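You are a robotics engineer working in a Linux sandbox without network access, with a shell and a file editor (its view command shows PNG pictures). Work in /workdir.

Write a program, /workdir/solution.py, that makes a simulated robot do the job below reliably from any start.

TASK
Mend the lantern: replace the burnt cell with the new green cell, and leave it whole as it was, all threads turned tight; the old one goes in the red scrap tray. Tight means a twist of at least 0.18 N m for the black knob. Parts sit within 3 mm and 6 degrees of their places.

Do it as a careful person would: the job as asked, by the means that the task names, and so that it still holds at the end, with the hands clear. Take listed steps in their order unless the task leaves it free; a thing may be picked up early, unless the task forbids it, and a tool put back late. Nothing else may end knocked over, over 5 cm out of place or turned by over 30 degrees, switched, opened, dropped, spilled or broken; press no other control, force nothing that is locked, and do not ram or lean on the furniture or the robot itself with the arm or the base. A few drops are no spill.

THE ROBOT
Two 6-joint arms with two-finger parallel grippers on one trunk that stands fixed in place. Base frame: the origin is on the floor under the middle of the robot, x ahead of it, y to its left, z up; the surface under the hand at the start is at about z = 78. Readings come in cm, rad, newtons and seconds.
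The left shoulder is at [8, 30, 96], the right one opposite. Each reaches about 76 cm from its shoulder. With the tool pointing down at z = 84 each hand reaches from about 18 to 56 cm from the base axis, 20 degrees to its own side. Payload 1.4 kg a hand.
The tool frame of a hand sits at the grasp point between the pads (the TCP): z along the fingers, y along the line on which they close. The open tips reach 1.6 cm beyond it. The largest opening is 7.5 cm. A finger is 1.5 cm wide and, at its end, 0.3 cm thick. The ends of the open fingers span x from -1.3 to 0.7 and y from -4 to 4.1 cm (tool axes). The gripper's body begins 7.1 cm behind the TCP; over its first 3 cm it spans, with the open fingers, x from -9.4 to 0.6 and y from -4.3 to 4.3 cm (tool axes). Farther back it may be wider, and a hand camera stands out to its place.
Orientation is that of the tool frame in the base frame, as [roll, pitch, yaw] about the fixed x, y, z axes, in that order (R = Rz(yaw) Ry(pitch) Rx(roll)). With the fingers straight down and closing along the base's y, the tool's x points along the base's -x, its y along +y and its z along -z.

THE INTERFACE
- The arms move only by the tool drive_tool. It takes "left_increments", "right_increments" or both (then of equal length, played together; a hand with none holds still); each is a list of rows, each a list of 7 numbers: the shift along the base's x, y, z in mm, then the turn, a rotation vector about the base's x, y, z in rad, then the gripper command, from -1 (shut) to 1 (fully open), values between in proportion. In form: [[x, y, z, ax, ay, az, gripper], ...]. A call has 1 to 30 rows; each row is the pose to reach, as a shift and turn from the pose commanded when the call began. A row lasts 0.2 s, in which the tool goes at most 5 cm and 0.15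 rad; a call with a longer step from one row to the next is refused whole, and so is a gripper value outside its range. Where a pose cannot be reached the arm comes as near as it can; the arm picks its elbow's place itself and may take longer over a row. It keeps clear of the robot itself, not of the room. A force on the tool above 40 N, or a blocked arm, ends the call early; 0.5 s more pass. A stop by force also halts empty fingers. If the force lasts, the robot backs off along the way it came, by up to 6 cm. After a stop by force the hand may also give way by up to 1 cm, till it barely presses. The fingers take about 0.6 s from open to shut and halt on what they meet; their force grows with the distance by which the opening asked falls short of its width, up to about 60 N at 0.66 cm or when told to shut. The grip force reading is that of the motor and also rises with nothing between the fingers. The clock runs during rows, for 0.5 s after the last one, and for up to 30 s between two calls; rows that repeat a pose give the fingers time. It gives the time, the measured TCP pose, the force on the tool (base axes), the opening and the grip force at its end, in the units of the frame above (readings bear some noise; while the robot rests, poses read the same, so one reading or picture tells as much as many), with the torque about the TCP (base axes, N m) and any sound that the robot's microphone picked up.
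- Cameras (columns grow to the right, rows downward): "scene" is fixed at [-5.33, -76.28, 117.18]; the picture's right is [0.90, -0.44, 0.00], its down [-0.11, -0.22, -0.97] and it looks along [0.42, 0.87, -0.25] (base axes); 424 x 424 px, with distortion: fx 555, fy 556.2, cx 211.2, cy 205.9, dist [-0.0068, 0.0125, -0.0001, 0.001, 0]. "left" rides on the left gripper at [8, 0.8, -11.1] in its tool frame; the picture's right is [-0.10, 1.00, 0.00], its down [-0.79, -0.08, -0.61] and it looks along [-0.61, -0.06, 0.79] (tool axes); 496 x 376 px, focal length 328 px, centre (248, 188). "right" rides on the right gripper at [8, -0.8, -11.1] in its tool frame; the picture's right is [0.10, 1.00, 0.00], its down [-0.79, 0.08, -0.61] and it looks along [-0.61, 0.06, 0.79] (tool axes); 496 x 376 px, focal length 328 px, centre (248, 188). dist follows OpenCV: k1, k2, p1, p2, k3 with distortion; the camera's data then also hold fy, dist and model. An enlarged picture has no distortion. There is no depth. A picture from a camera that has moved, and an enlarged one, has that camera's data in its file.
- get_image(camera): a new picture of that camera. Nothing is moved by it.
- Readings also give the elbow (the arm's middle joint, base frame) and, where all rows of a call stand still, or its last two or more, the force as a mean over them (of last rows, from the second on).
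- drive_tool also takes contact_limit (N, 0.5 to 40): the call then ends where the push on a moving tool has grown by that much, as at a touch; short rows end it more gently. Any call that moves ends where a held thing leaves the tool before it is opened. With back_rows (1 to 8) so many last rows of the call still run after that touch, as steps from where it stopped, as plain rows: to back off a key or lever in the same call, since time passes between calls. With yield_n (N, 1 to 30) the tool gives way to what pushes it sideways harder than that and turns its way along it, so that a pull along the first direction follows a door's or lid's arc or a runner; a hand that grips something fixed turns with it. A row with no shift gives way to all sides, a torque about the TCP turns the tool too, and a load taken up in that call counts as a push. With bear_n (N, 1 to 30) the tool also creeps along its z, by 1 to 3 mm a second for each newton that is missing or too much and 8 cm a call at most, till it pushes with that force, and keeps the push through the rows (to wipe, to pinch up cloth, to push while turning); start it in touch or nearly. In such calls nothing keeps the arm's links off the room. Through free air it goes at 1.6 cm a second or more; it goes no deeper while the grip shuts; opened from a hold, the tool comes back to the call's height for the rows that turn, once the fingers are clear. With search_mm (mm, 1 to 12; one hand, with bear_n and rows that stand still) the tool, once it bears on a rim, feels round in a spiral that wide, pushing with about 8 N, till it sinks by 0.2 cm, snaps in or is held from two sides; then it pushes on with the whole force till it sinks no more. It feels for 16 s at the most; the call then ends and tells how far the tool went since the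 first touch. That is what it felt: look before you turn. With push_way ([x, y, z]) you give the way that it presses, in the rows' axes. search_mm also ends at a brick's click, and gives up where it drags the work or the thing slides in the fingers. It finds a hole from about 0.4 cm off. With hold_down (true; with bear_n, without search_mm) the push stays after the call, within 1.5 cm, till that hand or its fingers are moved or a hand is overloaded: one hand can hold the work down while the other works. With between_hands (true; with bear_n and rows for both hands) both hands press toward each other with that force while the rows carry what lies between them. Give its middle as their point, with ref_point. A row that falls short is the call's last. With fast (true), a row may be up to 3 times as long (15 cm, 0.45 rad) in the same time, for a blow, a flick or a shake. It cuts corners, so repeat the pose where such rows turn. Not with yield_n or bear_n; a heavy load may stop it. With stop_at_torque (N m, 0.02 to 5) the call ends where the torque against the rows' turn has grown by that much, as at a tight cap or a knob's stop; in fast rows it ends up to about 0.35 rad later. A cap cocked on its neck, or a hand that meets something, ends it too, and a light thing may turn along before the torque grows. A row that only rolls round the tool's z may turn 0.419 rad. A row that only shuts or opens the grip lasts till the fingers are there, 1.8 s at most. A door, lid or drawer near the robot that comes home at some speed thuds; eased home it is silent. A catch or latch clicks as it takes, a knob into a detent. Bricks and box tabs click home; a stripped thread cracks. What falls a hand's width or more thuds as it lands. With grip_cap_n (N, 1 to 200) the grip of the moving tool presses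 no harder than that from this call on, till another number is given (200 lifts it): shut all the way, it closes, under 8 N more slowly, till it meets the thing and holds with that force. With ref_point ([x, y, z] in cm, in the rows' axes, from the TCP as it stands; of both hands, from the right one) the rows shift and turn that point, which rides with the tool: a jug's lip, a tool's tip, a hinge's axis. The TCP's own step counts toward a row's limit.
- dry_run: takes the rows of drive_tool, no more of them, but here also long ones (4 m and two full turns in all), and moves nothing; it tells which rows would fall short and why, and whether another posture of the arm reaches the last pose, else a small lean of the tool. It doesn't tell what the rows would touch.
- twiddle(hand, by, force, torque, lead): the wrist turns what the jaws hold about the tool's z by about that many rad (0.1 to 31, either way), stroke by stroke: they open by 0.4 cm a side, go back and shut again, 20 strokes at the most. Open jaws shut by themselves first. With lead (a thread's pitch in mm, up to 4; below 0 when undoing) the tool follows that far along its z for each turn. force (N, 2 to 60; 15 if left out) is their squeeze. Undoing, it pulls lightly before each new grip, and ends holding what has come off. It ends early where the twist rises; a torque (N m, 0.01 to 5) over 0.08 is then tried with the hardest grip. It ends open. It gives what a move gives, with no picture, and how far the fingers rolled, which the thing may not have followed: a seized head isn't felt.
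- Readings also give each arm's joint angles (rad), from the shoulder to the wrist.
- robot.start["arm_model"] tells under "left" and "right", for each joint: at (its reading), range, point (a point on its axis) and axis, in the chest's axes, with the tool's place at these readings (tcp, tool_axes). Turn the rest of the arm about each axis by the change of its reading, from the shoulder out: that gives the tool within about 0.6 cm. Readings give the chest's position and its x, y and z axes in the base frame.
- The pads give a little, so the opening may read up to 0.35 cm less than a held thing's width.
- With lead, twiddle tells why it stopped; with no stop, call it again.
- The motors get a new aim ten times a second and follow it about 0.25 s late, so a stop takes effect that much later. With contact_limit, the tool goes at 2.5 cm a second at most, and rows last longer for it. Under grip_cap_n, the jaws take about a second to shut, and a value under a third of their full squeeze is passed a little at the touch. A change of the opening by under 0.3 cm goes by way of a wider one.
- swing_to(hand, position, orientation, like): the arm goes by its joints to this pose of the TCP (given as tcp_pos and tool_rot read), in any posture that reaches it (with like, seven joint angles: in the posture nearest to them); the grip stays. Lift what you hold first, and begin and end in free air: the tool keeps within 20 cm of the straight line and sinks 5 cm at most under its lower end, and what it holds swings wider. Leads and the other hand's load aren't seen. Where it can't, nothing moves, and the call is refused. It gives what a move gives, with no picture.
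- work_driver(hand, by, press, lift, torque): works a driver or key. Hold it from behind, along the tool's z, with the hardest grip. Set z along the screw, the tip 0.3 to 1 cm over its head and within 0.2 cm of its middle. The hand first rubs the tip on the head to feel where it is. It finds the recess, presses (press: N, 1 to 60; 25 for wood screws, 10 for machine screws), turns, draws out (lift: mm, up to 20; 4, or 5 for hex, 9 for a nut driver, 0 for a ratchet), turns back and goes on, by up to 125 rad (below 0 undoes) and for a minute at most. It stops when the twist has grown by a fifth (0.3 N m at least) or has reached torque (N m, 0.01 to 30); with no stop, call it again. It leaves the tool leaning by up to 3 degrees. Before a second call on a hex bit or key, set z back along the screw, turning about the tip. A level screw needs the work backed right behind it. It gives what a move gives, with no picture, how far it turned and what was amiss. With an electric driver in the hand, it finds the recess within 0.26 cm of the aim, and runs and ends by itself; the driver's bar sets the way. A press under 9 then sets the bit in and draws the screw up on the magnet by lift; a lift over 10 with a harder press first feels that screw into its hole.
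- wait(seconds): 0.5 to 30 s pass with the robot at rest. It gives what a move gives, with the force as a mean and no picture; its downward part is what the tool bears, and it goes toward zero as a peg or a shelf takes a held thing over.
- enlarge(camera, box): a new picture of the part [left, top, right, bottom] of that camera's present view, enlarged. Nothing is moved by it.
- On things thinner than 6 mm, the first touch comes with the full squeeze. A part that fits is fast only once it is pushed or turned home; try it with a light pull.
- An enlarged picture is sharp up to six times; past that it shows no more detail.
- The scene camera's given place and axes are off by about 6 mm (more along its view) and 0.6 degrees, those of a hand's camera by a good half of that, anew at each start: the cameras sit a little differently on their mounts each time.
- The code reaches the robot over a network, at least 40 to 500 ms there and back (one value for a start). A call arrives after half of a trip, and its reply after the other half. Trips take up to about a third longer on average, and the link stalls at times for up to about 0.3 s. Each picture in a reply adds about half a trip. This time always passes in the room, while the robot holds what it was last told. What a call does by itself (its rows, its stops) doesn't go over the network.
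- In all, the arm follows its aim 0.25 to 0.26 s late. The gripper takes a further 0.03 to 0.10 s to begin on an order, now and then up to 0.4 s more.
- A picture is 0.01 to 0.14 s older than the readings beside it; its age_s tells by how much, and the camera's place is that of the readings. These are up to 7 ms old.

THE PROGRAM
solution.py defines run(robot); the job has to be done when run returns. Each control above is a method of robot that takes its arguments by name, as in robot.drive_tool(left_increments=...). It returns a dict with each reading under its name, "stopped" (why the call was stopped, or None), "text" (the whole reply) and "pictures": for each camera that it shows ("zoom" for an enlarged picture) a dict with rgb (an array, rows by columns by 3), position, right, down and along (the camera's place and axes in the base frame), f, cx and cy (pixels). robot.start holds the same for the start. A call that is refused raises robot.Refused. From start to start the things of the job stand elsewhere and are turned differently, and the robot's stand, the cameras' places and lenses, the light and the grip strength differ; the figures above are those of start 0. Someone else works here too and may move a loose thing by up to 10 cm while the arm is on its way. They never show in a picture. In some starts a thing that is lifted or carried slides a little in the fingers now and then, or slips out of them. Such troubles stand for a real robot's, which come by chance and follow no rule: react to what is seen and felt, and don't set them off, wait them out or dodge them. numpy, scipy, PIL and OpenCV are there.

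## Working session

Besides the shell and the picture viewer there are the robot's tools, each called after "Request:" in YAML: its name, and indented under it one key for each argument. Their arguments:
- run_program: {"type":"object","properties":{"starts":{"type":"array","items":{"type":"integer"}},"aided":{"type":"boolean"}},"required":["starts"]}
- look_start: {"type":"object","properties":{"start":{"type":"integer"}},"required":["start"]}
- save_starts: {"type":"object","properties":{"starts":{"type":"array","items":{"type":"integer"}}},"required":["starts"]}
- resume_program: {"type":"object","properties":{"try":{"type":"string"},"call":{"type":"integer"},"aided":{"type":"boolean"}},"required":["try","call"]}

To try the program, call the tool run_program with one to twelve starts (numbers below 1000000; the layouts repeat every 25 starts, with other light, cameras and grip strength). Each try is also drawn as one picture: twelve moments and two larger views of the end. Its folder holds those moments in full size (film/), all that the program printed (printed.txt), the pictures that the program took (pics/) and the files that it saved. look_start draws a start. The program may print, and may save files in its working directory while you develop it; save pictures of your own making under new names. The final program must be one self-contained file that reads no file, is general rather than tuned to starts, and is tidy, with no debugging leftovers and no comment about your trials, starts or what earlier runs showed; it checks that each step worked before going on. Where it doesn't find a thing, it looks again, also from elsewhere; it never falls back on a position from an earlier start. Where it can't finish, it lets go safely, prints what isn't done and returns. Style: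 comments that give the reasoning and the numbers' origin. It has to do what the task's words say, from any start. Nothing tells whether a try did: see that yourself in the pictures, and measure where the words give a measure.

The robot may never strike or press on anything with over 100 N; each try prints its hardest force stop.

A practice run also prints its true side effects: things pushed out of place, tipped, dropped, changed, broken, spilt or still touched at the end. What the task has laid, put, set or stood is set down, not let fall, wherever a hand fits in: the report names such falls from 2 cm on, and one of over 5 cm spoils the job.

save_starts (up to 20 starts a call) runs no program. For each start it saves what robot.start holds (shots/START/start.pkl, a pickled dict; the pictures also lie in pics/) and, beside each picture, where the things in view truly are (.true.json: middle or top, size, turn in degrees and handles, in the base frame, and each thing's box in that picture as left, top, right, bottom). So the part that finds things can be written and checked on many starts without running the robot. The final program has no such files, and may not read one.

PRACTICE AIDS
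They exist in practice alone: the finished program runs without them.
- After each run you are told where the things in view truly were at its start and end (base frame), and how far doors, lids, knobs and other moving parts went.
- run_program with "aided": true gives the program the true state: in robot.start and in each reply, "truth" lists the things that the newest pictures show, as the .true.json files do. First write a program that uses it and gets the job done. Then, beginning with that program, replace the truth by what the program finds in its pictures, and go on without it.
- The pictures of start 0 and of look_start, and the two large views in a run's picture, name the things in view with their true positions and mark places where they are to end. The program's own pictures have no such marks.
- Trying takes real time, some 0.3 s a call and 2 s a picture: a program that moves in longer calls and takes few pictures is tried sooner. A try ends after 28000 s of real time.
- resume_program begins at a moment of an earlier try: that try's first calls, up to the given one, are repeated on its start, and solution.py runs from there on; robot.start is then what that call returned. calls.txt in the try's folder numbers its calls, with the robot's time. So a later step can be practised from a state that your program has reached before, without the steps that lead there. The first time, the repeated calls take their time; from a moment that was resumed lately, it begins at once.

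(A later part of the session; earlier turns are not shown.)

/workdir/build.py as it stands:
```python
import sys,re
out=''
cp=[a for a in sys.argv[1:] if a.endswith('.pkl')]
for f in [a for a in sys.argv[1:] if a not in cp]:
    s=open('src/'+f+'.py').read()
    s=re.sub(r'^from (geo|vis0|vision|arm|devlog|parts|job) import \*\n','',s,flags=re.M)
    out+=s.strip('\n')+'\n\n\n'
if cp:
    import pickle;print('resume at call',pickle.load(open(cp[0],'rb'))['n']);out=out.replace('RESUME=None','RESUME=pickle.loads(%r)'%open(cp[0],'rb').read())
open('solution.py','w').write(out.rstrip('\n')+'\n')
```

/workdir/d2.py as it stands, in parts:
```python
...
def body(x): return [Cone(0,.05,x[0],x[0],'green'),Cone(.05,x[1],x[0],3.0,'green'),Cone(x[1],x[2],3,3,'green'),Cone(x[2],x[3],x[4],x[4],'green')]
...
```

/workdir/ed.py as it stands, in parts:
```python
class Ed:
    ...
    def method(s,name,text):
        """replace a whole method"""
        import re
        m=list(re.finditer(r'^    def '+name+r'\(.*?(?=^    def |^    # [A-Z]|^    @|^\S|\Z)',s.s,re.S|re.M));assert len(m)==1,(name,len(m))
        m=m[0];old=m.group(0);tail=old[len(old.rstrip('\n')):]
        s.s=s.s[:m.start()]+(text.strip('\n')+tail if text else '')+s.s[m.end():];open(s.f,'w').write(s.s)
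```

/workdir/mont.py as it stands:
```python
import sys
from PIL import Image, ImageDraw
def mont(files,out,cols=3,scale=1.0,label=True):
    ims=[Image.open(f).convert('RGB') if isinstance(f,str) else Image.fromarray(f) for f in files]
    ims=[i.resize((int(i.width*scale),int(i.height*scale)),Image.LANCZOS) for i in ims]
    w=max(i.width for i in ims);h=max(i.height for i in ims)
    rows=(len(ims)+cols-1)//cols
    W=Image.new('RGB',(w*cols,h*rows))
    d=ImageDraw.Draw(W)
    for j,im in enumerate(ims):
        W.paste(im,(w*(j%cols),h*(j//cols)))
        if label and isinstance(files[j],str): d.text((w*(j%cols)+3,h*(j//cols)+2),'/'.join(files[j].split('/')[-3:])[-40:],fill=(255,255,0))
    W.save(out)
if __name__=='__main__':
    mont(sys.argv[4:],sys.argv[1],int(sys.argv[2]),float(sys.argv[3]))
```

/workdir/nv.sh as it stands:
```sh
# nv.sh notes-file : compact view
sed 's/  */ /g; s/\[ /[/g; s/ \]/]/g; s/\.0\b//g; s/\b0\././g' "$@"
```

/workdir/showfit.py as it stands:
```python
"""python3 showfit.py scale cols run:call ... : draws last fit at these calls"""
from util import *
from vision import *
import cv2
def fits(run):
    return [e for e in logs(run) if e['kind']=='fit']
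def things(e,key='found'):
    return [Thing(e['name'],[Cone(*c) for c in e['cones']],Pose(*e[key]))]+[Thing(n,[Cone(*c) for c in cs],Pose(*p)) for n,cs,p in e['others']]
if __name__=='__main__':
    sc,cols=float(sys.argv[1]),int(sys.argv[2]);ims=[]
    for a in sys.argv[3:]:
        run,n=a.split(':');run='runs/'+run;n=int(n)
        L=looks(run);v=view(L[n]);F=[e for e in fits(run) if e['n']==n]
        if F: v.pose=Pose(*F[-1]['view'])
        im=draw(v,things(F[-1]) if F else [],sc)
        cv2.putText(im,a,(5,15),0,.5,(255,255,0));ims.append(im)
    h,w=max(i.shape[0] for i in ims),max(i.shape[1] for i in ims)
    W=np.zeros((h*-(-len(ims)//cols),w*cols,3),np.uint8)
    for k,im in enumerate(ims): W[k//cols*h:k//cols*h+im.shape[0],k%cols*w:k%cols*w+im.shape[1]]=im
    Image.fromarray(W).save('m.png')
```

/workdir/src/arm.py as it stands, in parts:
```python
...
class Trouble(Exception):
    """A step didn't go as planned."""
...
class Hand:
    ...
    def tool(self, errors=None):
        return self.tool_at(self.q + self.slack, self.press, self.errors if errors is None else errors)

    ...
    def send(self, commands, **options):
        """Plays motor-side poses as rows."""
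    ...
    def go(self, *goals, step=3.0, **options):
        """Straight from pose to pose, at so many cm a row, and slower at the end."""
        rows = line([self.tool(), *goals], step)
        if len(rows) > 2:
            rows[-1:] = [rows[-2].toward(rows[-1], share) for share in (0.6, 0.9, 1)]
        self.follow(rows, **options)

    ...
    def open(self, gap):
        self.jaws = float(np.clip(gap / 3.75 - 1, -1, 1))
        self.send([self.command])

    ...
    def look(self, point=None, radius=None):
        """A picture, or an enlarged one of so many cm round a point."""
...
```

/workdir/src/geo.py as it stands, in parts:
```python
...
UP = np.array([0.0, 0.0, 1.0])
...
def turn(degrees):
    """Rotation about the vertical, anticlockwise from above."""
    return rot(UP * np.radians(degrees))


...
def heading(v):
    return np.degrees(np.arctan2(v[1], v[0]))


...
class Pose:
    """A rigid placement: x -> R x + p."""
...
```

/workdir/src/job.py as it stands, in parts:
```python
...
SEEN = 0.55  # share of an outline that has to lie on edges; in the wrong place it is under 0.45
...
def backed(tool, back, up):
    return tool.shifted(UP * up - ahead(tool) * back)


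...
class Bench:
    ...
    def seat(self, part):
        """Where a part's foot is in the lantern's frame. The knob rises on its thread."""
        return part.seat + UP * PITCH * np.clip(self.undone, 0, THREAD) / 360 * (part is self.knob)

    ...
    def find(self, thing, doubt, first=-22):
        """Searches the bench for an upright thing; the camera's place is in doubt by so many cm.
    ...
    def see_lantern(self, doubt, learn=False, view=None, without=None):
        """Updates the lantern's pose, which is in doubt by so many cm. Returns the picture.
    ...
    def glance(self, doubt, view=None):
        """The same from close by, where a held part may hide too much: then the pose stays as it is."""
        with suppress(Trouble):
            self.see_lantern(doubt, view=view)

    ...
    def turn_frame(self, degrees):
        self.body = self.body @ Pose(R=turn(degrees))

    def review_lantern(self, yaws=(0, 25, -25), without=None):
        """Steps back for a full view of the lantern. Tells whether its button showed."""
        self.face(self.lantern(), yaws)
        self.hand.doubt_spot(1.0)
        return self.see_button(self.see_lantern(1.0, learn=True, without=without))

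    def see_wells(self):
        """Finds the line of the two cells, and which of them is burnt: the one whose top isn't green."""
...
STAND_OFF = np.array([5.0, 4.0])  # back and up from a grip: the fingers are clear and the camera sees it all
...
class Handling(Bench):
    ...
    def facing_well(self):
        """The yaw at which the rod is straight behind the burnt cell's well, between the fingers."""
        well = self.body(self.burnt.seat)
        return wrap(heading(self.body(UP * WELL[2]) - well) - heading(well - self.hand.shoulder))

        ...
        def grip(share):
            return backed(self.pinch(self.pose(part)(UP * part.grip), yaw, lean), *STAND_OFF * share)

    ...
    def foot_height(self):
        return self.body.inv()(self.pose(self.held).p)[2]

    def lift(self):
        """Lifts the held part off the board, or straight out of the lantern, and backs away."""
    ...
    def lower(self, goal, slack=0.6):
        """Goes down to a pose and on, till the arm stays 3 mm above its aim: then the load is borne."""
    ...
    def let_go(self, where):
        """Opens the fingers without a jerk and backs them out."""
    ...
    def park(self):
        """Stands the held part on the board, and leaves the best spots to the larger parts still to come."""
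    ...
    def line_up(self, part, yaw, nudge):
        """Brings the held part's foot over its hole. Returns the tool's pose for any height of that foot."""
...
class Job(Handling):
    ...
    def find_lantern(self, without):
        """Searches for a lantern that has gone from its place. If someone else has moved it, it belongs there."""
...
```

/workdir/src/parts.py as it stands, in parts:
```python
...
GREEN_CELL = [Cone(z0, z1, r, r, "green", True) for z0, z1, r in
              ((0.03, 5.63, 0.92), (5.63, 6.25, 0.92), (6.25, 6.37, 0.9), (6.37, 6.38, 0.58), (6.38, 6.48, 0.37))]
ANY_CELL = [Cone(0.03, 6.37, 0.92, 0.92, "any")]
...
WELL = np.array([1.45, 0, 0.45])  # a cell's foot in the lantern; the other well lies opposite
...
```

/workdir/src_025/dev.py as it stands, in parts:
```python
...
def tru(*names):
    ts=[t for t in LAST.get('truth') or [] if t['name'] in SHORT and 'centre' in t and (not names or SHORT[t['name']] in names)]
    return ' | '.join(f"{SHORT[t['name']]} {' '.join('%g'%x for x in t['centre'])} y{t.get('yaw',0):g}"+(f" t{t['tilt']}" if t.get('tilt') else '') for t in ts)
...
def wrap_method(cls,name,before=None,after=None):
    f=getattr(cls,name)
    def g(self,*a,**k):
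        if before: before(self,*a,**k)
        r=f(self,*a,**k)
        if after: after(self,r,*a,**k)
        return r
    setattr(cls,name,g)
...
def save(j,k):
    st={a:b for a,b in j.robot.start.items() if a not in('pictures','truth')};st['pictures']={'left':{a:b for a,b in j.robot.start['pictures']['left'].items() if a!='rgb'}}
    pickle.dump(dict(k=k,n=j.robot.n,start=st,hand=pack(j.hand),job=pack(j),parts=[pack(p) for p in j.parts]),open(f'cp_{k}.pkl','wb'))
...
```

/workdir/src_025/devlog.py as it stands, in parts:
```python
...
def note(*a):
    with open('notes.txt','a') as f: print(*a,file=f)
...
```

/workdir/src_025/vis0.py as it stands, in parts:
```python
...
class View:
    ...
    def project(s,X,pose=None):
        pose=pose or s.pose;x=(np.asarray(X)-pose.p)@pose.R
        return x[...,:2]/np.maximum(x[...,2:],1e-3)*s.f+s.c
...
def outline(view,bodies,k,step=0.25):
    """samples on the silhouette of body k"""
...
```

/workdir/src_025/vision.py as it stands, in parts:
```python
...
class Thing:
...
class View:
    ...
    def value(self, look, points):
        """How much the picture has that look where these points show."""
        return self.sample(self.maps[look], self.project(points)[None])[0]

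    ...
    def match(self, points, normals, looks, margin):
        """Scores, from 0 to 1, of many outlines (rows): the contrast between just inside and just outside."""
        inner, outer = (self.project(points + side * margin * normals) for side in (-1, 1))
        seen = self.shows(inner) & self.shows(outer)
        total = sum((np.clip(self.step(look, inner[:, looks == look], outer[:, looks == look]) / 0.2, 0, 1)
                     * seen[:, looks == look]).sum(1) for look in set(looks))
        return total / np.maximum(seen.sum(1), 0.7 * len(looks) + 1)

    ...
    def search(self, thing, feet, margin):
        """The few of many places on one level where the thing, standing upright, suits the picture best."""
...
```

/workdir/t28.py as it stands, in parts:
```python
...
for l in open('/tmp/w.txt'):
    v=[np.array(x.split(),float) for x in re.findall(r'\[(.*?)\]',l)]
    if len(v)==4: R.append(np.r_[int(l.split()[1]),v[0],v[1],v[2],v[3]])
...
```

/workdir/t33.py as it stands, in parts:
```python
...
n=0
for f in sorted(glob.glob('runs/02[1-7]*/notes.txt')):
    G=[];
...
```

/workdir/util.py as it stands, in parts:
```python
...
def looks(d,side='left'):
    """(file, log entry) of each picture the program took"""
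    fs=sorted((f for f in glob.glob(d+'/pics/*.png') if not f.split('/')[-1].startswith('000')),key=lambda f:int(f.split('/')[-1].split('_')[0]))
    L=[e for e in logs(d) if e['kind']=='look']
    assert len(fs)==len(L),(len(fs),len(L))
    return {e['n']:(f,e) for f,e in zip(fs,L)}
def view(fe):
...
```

```bash
cd /workdir && cat > t35.py <<'E'
from util import *
import re
D=[]
for f in sorted(glob.glob('runs/02[1-7]*/notes.txt')):
    T=open(f).read();i=T.find('> line_up new cell')
    if i<0: continue
    seg=T[i:].split('\n');k=[n for n,l in enumerate(seg) if 'lantern sp 0.1 ' in l][0]
    l=seg[k+1]
    if not l.startswith('   = rel'): continue
    rel=np.array(re.search(r'\[(.*?)\]',l)[1].split(),float)
    g=[np.array(x.split(),float) for x in re.findall(r'gc ([-\d.]+ [-\d.]+ [-\d.]+)',l)];B=re.search(r'B ([-\d.]+ [-\d.]+ [-\d.]+)',l)
    if not g or not B: continue
    B=np.array(B[1].split(),float);c=max(g,key=lambda x:x[2])
    held=[x for x in seg[:k] if 'new cell sp 0.2' in x]
    n=T.count('> line_up new cell')
    D.append((np.linalg.norm((c-B)[:2])-np.linalg.norm(rel[:2]),c[2]-3.2-78.8-rel[2],n,float(re.search(r'share (\S+)',held[0])[1])))
    if n>1: print(f[5:17],np.round(D[-1],2))
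D=np.array(D);print(len(D),'out',D[:,0].mean(),D[:,0].std(),np.sort(D[:,0]).round(2),'z',D[:,1].mean(),D[:,1].std(),np.corrcoef(D.T)[0])
E
python3 t35.py
```

```text
025_start197 [0.01 0.19 2.   0.59]
027_start303 [ 0.19  0.28 11.    0.84]
027_start316 [0.1  0.16 2.   0.78]
027_start323 [0.23 0.15 7.   0.7 ]
46 out 0.9152552256851566 5.398993051065244 [-0.26 -0.21 -0.16 -0.04  0.01  0.02  0.06  0.06  0.07  0.07  0.08  0.08  0.08  0.09  0.1   0.1   0.1   0.12  0.12  0.12  0.14  0.14  0.14  0.14  0.14  0.14  0.15  0.15  0.16  0.16  0.17  0.17  0.17
  0.18  0.18  0.18  0.19  0.19  0.2   0.2   0.2   0.2   0.22  0.22  0.23 37.13] z 0.018913043478261334 0.8383607925741279 [ 1.   -0.99 -0.03 -0.4 ]
```

```bash
cd /workdir && grep -H -B1 -E "seat_miss.* cell" runs/02[57]*/notes.txt | grep " fit " | sed -E 's/runs.(.*).notes.txt- +fit ([0-9]+) (\w+) cell sp 0.07 share (\S+).*/\1:\2 \3 \4/' | tr '\n' ';' ; cat > t36.py <<'E'
from util import *
from showfit import *
ims=[]
for a in sys.argv[1:]:
    run,n=a.split(':');run='runs/'+run;n=int(n);L=looks(run);v=view(L[n]);F=[e for e in fits(run) if e['n']==n and e['name']=='lantern'][-1]
    v.pose=Pose(*F['view']);u=v.project(Pose(*F['found'])(UP*5.5)).astype(int)
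    im=np.pad(v.rgb,((70,70),(70,70),(0,0)))[u[1]+20:u[1]+120,u[0]+20:u[0]+120]
    im=cv2.resize(np.clip(im*1.2,0,255).astype(np.uint8),None,fx=2.5,fy=2.5,interpolation=cv2.INTER_CUBIC);cv2.putText(im,a[4:],(5,15),0,.5,(255,255,0));ims.append(im)
Image.fromarray(np.hstack(ims)).save('m.png')
E
```

```text
025_start176:280 new 0.82;025_start178:268 new 0.86;025_start181:267 new 0.83;025_start182:273 new 0.82;025_start183:256 new 0.78;025_start185:278 new 0.76;025_start187:279 new 0.80;025_start188:280 new 0.86;025_start191:298 new 0.82;025_start192:281 new 0.78;025_start196:315 new 0.86;025_start197:319 new 0.84;027_start300:297 new 0.82;027_start301:350 new 0.52;027_start301:378 new 0.37;027_start301:408 new 0.27;027_start301:434 new 0.36;027_start301:460 new 0.44;027_start301:488 new 0.42;027_start303:488 new 0.59;027_start305:350 new 0.80;027_start309:341 new 0.84;027_start312:282 burnt 0.92;027_start312:339 new 0.80;027_start313:260 burnt 0.84;027_start313:337 new 0.86;027_start316:284 burnt 0.62;027_start316:356 new 0.87;027_start318:303 burnt 0.88;027_start318:394 new 0.86;027_start320:322 burnt 0.73;027_start320:408 new 0.78;027_start323:282 burnt 0.86;027_start323:350 new 0.20;027_start323:353 new 0.07;027_start323:359 new 0.00;027_start323:389 new 0.35;
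```

```bash
cd /workdir && for p in "light tower" hat knob; do echo $p; grep -h -B1 -E "seat_miss.* $p" runs/02[1-7]*/notes.txt | grep " fit " | sed -E 's/.*share (\S+).*/\1/' | sort | head -14 | tr '\n' ' '; echo; done; cat ed.py; cat sims.sh; python3 t36.py 027_start303:286 027_start320:357 027_start323:317 027_start301:408 027_start303:488 027_start316:284
```

```text
light tower
0.31 0.72 0.79 0.84 0.85 0.86 0.86 0.86 0.86 0.86 0.86 0.86 0.87 0.88 
hat
0.52 0.66 0.68 0.69 0.71 0.71 0.72 0.72 0.74 0.75 0.77 0.80 0.81 0.82 
knob
0.67 0.68 0.69 0.69 0.71 0.72 0.73 0.73 0.73 0.74 0.74 0.77 0.78 0.78 
class Ed:
    def __init__(s,f): s.f='/workdir/src/'+f+'.py';s.s=open(s.f).read()
    def __call__(s,a,b):
        assert s.s.count(a)==1,(s.s.count(a),a)
        s.s=s.s.replace(a,b);open(s.f,'w').write(s.s)
    def method(s,name,text):
        """replace a whole method"""
        import re
        m=list(re.finditer(r'^    def '+name+r'\(.*?(?=^    def |^    # [A-Z]|^    @|^\S|\Z)',s.s,re.S|re.M));assert len(m)==1,(name,len(m))
        m=m[0];old=m.group(0);tail=old[len(old.rstrip('\n')):]
        s.s=s.s[:m.start()]+(text.strip('\n')+tail if text else '')+s.s[m.end():];open(s.f,'w').write(s.s)
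cd /workdir; echo "$@" | tr ' ' '\n' | OMP_NUM_THREADS=1 OPENBLAS_NUM_THREADS=1 xargs -P2 -I{} sh -c 'python3 sim2.py {} > /tmp/so{}.txt 2>&1'
for s in "$@"; do echo "== $s $(grep -v '^grip' /tmp/so$s.txt | tail -3 | cut -c1-110 | tr '\n' ' ')"; grep -E 'TROUBLE|< work_spot|TIGHT WAY|< span' /tmp/sim$s/notes.txt | sed 's/ rise.*//; s/\(span [0-9]* [0-9]*\).*/\1/' | sh nv.sh | uniq | head -24 | tr '\n' ';'; echo; done
```

View /workdir/m.png

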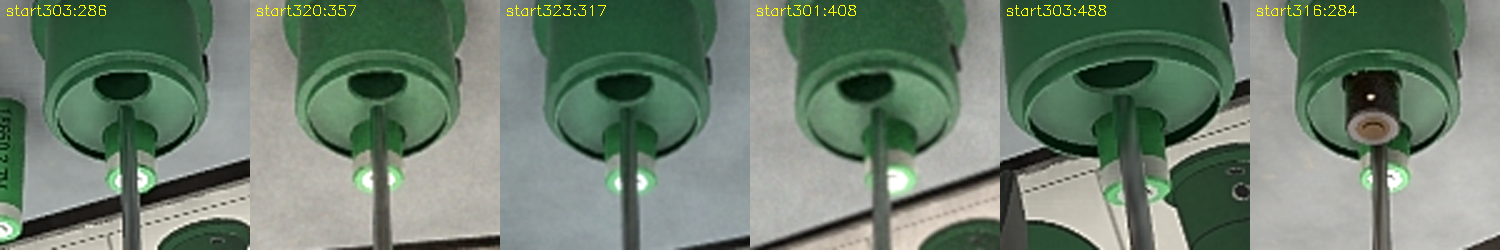

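```bash
cd /workdir && cp -r src src_027 && cat > e15.py <<'E'
from ed import Ed
r=Ed('arm')
r('''        self.slack, self.press, self.jaws, self.astray = np.zeros(6), 0.0, 1.0, False
''','''        self.slack, self.press, self.jaws, self.astray = np.zeros(6), 0.0, 1.0, False
        self.gripped = 0.0  # the gap at which the fingers have closed on something
''')
r('''                raise Trouble(f"the arm was stopped: {self.reply['stopped'] or 'out of reach'}")
''','''                raise Trouble(f"the arm was stopped: {self.reply['stopped'] or 'out of reach'}")
            if self.gap < self.gripped - GAP_NOISE:
                self.gripped = 0.0
                raise Trouble("the fingers have lost their hold")
''')
r.method('open','''
    def open(self, gap):
        self.jaws, self.gripped = float(np.clip(gap / 3.75 - 1, -1, 1)), 0.0
        self.send([self.command])
''')
r.method('shut','''
    def shut(self, force, least=0.0):
        """Grips with that force; empty fingers stop at the least gap."""
        self.jaws = least / 3.75 - 1
        self.send([self.command], grip_cap_n=force)
        self.gripped = self.gap
''')
r('''# Corners of a finger's outline''','''GAP_NOISE = 0.2  # cm; on one and the same thing the fingers' gap reads within 0.08
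# Corners of a finger's outline''')
r('''        """Stops pushing, and stays where it is."""
        self.press = 0.0
''','''        """Stops pushing, and stays where it is."""
        self.press = self.gripped = 0.0
''')
r=Ed('job')
r('''    grip: height of the fingertips over its foot, where it is so wide; force and lean of that grip.
''','''    grip: height of the fingertips over its foot, where their gap reads that width; force and lean of that grip.
''')
r('''        self.grip, self.width, self.force, self.lean = grip, width, force, lean
''','''        self.grip, self.width, self.force, self.lean = grip, width, force, lean
        self.misses = 0  # how often it has missed its hole
''')
r('''        return min(7.5, self.width + 2.5)
''','''        return min(7.5, self.width + 2.6)

    def fills(self, gap):
        return -GAP_NOISE < gap - self.width < 0.5
''')
r('ROD_TOP - 2.4, 1.1, 6.0, 20, 30','ROD_TOP - 2.4, 1.1, 5.92, 20, 30')
r('ROD_TOP, 1.3, 2.4, 15, 25','ROD_TOP, 1.3, 2.3, 15, 25')
r('ROD_TOP, 0.2, 2.8, 25, 25','ROD_TOP, 0.2, 2.7, 25, 25')
r('ANY_CELL, None, 5.0, 5.2, 1.8, 20, 30','ANY_CELL, None, 5.0, 5.2, 1.73, 20, 30')
r('GREEN_CELL, None, 5.0, 5.2, 1.8, 20, 30','GREEN_CELL, None, 5.0, 5.2, 1.73, 20, 30')
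r('''        if abs(hand.gap - part.width) > 0.6:
            raise Trouble(f"the {part.name} has left the fingers")
''','''        if not part.fills(hand.gap):
            raise Trouble(f"the {part.name} has left the fingers")
''')
r('''        hand.shut(part.force)
        if abs(hand.gap - part.width) > 0.5:
''','''        # Should the part slip out, the fingers must not go on to catch the globe (5.4 cm) or the rod (0.55).
        hand.shut(part.force, 5.55 if part is self.tower else part.width - 0.85)
        if not part.fills(hand.gap):
''')
r('if self.held and abs(hand.gap - self.held.width) > 0.6:','if self.held and not self.held.fills(hand.gap):')
r('''        hand.go(backed(hand.tool(), *STAND_OFF), step=1.5)

    def set_down''','''        # Up first: on a cell in its well, the fingertips are only 6 mm above the body's rim.
        hand.go(backed(hand.tool(), 0, 1.2), backed(hand.tool(), *STAND_OFF), step=0.8)

    def set_down''')
r('''            if taken or endless or (green and all(cone.look != "green" for cone in thing.cones)):
''','''            if taken or endless or (green != (thing is self.new) and thing in (self.new, self.burnt, self.knob)):
''')
r('''        view, cones = self.see_lantern(0.6, without=part), part.cones
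        if part.seat[:2].any():  # of a cell only the top shows, and against green
            cones = [c._replace(look="any", z0=max(c.z0, 4.0)) for c in GREEN_CELL]
''','''        view, cones, least = self.see_lantern(0.6, without=part), part.cones, SEEN
        if part.seat[:2].any():  # of a cell only the top shows, against green; the empty well gives up to 0.6
            cones, least = [c._replace(look="any", z0=max(c.z0, 4.0)) for c in GREEN_CELL], 0.66
''')
r('self.seat(part)[2] if share > SEEN else None','self.seat(part)[2] if share > least else None')
r.method('see_wells','''
    def see_cells(self, headings, sides=(0, 180)):
        """Which of these headings in the lantern's frame suits cells on those sides of the rod; and the picture."""
        view = self.see_lantern(0.2, view=self.hand.look(self.body(UP * 5), 4.5))
        lantern = self.lantern()

        def score(degrees):
            cells = [Thing("cell", ANY_CELL, self.body @ Pose(turn(degrees + side) @ WELL)) for side in sides]
            outlines = [view.outline(cell, [lantern, *(c for c in cells if c is not cell)], True) for cell in cells]
            points, normals, looks = map(np.concatenate, zip(*outlines))
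            return view.match(points[None], normals[None], looks, 0.12)[0]

        best = max(headings, key=score)
        if score(best) < 0.55:
            raise Trouble("the cells don't show")
        return best, view

    def see_burnt_well(self):
        """The heading of the burnt cell: of the two, it is the one whose top isn't green."""
        self.review_lantern()
        best, view = self.see_cells(range(0, 180, 4))
        # Glare and the terminal take up much of a top, so its greenest quarter counts: 0.3, against 0.05.
        rim = np.array([turn(a) @ [r, 0, 6.4] for a in range(0, 360, 20) for r in (0.7, 0.85)])
        green = [np.percentile(view.value("green", self.body(turn(best + k) @ WELL + rim)), 75) for k in (0, 180)]
        if abs(green[0] - green[1]) < 0.12:
            raise Trouble("the burnt cell cannot be told from the good one")
        return best + 180 * int(np.argmin(green))

    def review_cells(self):
        """Tells from the cells of the open lantern, if they show, whether it has been turned a little."""
        if self.cells():
            well = heading(self.burnt.seat)
            with suppress(Trouble):
                found, _ = self.see_cells(well + np.arange(-40, 41, 2), (180, 0)[:len(self.cells())])
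                self.turn_frame(found - well)
''')
r('well = self.see_wells()','well = self.see_burnt_well()')
r.method('insert','''
    def insert(self, part, yaw, nudge=0.0):
        """Lowers the held part into its seat and lets go.

        Distance is what one camera tells worst, so after a miss the aim is farther or nearer, in steps
        as wide as the hole's chamfer.
        """
        hand = self.hand
        over = self.line_up(part, yaw, nudge + (0, 0.2, -0.2, 0.4, -0.4)[part.misses % 5])
        hand.go(over(part.mouth + 0.4), step=0.7, rest=1)
        hand.go(over(part.mouth - 1.3), step=0.3, press=0.5)
        self.glance(0.3)
        if self.foot_height() > part.mouth - 0.75:
            part.misses += 1
            self.lift()
            if part is self.new:  # it has swung by some 5 degrees, which hardly shows: it has to be taken afresh
                self.park()
            raise Trouble(f"the {part.name} doesn't go in")
        hand.go(over(part.seat[2] + 0.8), step=0.7, press=0.5)
        self.lower(over(part.seat[2]))
        self.let_go("lantern")
''')
r('''            self.insert(cell, self.facing_well())
''','''            self.insert(cell, self.facing_well(), 0.12)  # a held cell is seen too far off by so much, as measured
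''')
r('''                self.review_lantern((25, -25, 0), part)
''','''                self.review_lantern((25, -25, 0), part)
                self.review_cells()
''')
r('''            hand.shut(4)
            hand.open(7.5)
''','''            hand.shut(4)
            if hand.gap < 5:
                raise Trouble("the globe isn't on the tower")
            hand.open(7.5)
''')
r('''            self.find_lantern(back)
''','''            self.find_lantern(back)
        if not self.held:
            self.review_cells()
''')
r('for tries in range(7):','for tries in range(9):')
r=Ed('dev')
r("see_wells","see_burnt_well review_cells")
r("after=lambda h,r,f:note('    shut',f,h.gap","after=lambda h,r,f,*a:note('    shut',f,h.gap")
r("    wrap_method(Job,'plan_strokes'","    wrap_method(Job,'see_cells',after=lambda j,r,*a:note('  < see_cells',r[0],j.burnt.seat is not None and heading(j.burnt.seat),len(a),'||',tru('B')))\n    wrap_method(Job,'plan_strokes'")
E
python3 e15.py; grep -n "see_wells\|\.shut(\|gap" sim2.py | head -20; grep -n "hand.relax\|hand.open\|\.shut(" src/job.py
```

```text
17:        s.held=None;s.turns=0.;s.gap=7.5;s.tw=0;s.on=True
54:        if k and want>s.gap+.3:
64:            s.gap=want;tip=T(TIP);best=0
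70:                    n=s.held;s.gap=best-.1;s.grip=T.inv()@s.P[n];print('grip',n,s.grip.p.round(2)) if abs(s.grip.p[1])>.25 else 0
85:        s.r['left_finger_gap']=s.gap;s.r['left_ft_torque']=[0,0,round(s.tw,2) if s.held=='K' else 0]
111:        for sg in(-1,1): poly(T((np.vstack([FINGER,[(.6,3,-6),(-6,0,-6)]])+[0,s.gap/2,0])*[1,sg,1]),(40,40,42))
509:        hand.open(part.opening)
516:        hand.shut(part.force, 5.55 if part is self.tower else part.width - 0.85)
554:        hand.relax()
556:        hand.open(part.opening)
695:        hand.open(opening)
708:        hand.shut(force)
715:        self.hand.relax()
716:        self.hand.open(5.5)
876:            hand.open(5.5)
1000:            hand.shut(4)
1003:            hand.open(7.5)
1070:        hand.open(7.5)
1082:        hand.relax()
1088:            hand.open(7.5)
```

```bash
cd /workdir && cat > e16.py <<'E'
from ed import Ed
r=Ed('arm')
r("self.press = self.gripped = 0.0","self.press = 0.0")
r("self.command, self.astray = self.read, True","self.command, self.astray, self.gripped = self.read, True, 0.0")
r=Ed('job')
r('''        if not self.held:
            self.review_cells()
''','''        if not (self.held or back):
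            self.review_cells()
''')
r=Ed('inject')
r("hand.open(part.width+.5);hand.shut(part.force)","hand.open(part.width+.5);hand.shut(part.force,5.55 if part is j.tower else part.width-.85);hand.gripped=0")
E
python3 e16.py; sed -n 50,74p sim2.py | cut -c1-220; cat > t37.py <<'E'
import glob,re,collections
C=collections.Counter()
for f in sorted(glob.glob('runs/02[1-7]*/notes.txt')):
    g0=None;low=9
    for l in open(f):
        m=re.match(r'\s+shut (\d+) (\S+)',l)
        if m: g0=float(m[2])
        m=re.search(r'gap (\S+)$',l)
        if m and g0:
            g=float(m[1])
            if g>g0+.4: g0=None
            else: C[round(g0*2)/2,round(g0-g,1)]+=1
print(sorted(C.items()))
E
python3 t37.py
```

```text
                        if n!=k: s.P[n]=s.P[n].shifted(UP*dz)
                if k=='K' or up or s.P['B'].p[2]>78.85: s.P[k]=Pose(p.p,turn(heading(p.R[:,0])))
            else: s.P[k]=p
        want=(g+1)*3.75
        if k and want>s.gap+.3:
            p=s.P[k];s.held=None
            if k=='B' or (k=='K' and s.on):
                dz=78.8-s.P['B'].p[2]
                for n in s.stack(): s.P[n]=s.P[n].shifted(UP*dz)
            else:
                f=s.floor(k,p);s.P[k]=Pose(at(p.p,f))
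                if p.p[2]-f>.5: print('DROP',k,p.p[2]-f)
            if k in'THK' and k in s.stack(): s.P[k]=Pose(at(s.P['B'].p,s.P[k].p[2]))
        if not s.held:
            s.gap=want;tip=T(TIP);best=0
            if want<.1:
                for n,p in s.P.items():
                    z=tip[2]-p.p[2];w,lo,hi={'B':(.6,9,13),'T':(6,0,2.5),'H':(2.4,1,2),'K':(2.8,-.5,1.1)}.get(n,(1.8,3,6))
                    if np.linalg.norm((tip-p.p)[:2])<1.1 and lo<z<hi and w>best: best,s.held=w,n
                if s.held:
                    n=s.held;s.gap=best-.1;s.grip=T.inv()@s.P[n];print('grip',n,s.grip.p.round(2)) if abs(s.grip.p[1])>.25 else 0
    def drive_tool(s,**kw):
        s.r=dict(s.r,stopped=None)
        for side in('left','right'):
            rows=kw.get(side+'_increments')
[((0.0, 0.0), 3), ((0.5, 0.0), 364), ((1.5, 0.0), 885), ((2.0, 0.0), 142), ((2.5, 0.0), 5638), ((2.5, 0.1), 15), ((3.0, 0.0), 1), ((3.0, 0.1), 1), ((5.5, 0.0), 5), ((6.0, 0.0), 728), ((6.0, 0.6), 4)]
```

```bash
cd /workdir && sed -i 's/if want<.1:/if want<1.9 or abs(want-5.55)<.01:/' sim2.py && python3 build.py geo vision parts arm job dev && python3 lint.py | head -5; time sh sims.sh 4 19
```

```text
lines 1984 long [1904, 1906, 1907, 1915, 1930, 1934, 1939, 1940, 1945, 1946, 1947, 1948, 1950, 1952, 1953, 1961, 1967, 1969, 1970, 1974] trailing []
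unused arg after_follow r
unused local after_look j
unused arg state r
unused attr done
== 4 Gave up: the globe isn't on the tower. Not done: put on the hat, screw the knob tight, stand the lantern as it t 840.4 cpu 32 turns 6.22 [{'name': 'black knob', 'centre': [43.3, 8.8, 78.8], 'yaw': 0}, {'name': 'lantern bo 
 < work_spot [42. 29. 78.8]; < span 50 15; < span 80 15; ## TROUBLE the light tower doesn't go in; < span 80 15; ## TROUBLE the globe isn't on the tower; < span 80 15; ## TROUBLE the globe isn't on the tower; < span 80 15; ## TROUBLE the globe isn't on the tower; < span 80 15; ## TROUBLE the globe isn't on the tower; < span 80 15; ## TROUBLE the globe isn't on the tower; < span 80 15; ## TROUBLE the globe isn't on the tower; < span 80 15; ## TROUBLE the globe isn't on the tower; < span 80 15; ## TROUBLE the globe isn't on the tower; < span 80 15; ## TROUBLE the globe isn't on the tower;
== 19 Gave up: the globe isn't on the tower. Not done: put on the hat, screw the knob tight, stand the lantern as it t 785.3 cpu 29 turns 6.23 [{'name': 'black knob', 'centre': [38.3, -0.2, 78.8], 'yaw': 0}, {'name': 'lantern b 
 < work_spot [41. 17. 78.8]; < span 55 15; < span 80 15; ## TROUBLE the light tower doesn't go in; < span 80 15; ## TROUBLE the globe isn't on the tower; < span 80 15; ## TROUBLE the globe isn't on the tower; < span 80 15; ## TROUBLE the globe isn't on the tower; < span 80 15; ## TROUBLE the globe isn't on the tower; < span 80 15; ## TROUBLE the globe isn't on the tower; < span 80 15; ## TROUBLE the globe isn't on the tower; < span 80 15; ## TROUBLE the globe isn't on the tower; < span 80 15; ## TROUBLE the globe isn't on the tower; < span 80 15; ## TROUBLE the globe isn't on the tower;
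real	0m32.444s
user	1m0.469s
sys	0m0.958s
```

```bash
cd /workdir && python3 - <<'E'
s=open('sim2.py').read()
s=s.replace("                if s.held:\n                    n=s.held;s.gap=best-.1","                if not s.held and np.linalg.norm((tip-s.P['T'].p)[:2])<1 and 3<tip[2]-s.P['T'].p[2]<6: s.gap=5.35\n                if s.held:\n                    n=s.held;s.gap=best-.1")
open('sim2.py','w').write(s)
E
sh sims.sh 4 19 | cut -c1-400; for p in "light tower" hat knob; do echo $p $(grep -c "line_up $p" runs/02[1-7]*/notes.txt | cut -d: -f2 | sort | uniq -c | tr '\n' ';'); done; grep -A22 -E "^   !! 254 " runs/021_start142/notes.txt | grep "^   = " | head -2 | cut -c1-200; grep -h -A30 "INJECT drop new cell" runs/027*/notes.txt | grep -E "INJECT|^   = " | cut -c1-90 | head
```

```text
== 4 The lantern is mended. t 1165.0 cpu 38 turns -0.07 [{'name': 'black knob', 'centre': [48.5, 15.1, 92.6], 'yaw': 0}, {'name': 'lantern 
 < work_spot [42. 29. 78.8]; < span 50 15; < span 80 15; ## TROUBLE the light tower doesn't go in; < span 80 15; ## TROUBLE the hat doesn't go in; < span 80 15; < span 45 15;
== 19 The lantern is mended. t 1151.8 cpu 38 turns -0.07 [{'name': 'black knob', 'centre': [48.3, 14.9, 92.6], 'yaw': 0}, {'name': 'lantern 
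 < work_spot [41. 17. 78.8]; < span 55 15; < span 80 15; ## TROUBLE the light tower doesn't go in; < span 80 15; ## TROUBLE the hat doesn't go in; < span 80 15; < span 50 15;
light tower 5 0; 44 1; 1 2;
hat 4 0; 44 1; 1 2; 1 4;
knob 4 0; 40 1; 5 2; 1 3;
   = rel  head -116 || gc 48 18.1 82 y-12 | gc 39.3 19.7 82.5 y159 | T 42 32.3 82.1 y-64 | G 42 32.3 83.7 y-64 | H 32.2 7.8 79.9 y-108 | K 33 35.4 79.6 y-62 | bc 38.8 -10.3 82.4 y130 | B 38 20.2 86.2 
 %% INJECT drop new cell board 3.6 unflagged
   = rel  head -92 || gc 43.5 22.1 82.5 y172 | T 47.1 33.1 82.1 y-65 | G 47.1 33.1 83.7 y-
 %% INJECT drop new cell board 2.5 unflagged
   = rel  head -130 || gc 26.1 3.3 82 y-70 | gc 39.8 9.2 82.5 y146 | T 41.7 22.3 82.1 y-66
   = rel  head -130 || gc 26.1 3.3 82 y-70 | gc 39.8 9.2 82.5 y146 | T 41.7 22.3 82.1 y-66
   = rel  head -130 || gc 26.1 3.3 82 y-70 | gc 39.8 9.2 82.5 y146 | T 41.7 22.3 82.1 y-66
 %% INJECT drop new cell board 3.6 unflagged
   = rel  head -99 || gc 48.9 29.6 82 y-96 | gc 43.6 22.8 82.5 y169 | T 52.2 39.8 82.1 y-6
   = rel  head -99 || gc 48.9 29.6 82 y-96 | gc 43.6 22.8 82.5 y169 | T 52.2 39.8 82.1 y-6
   = rel  head -99 || gc 48.9 29.6 82 y-96 | gc 43.6 22.8 82.5 y169 | T 52.2 39.8 82.1 y-6
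```

```bash
cd /workdir && python3 build.py geo vision parts arm job dev inject && python3 -c "import ast;ast.parse(open('solution.py').read())"
```

```text
(no output)
```

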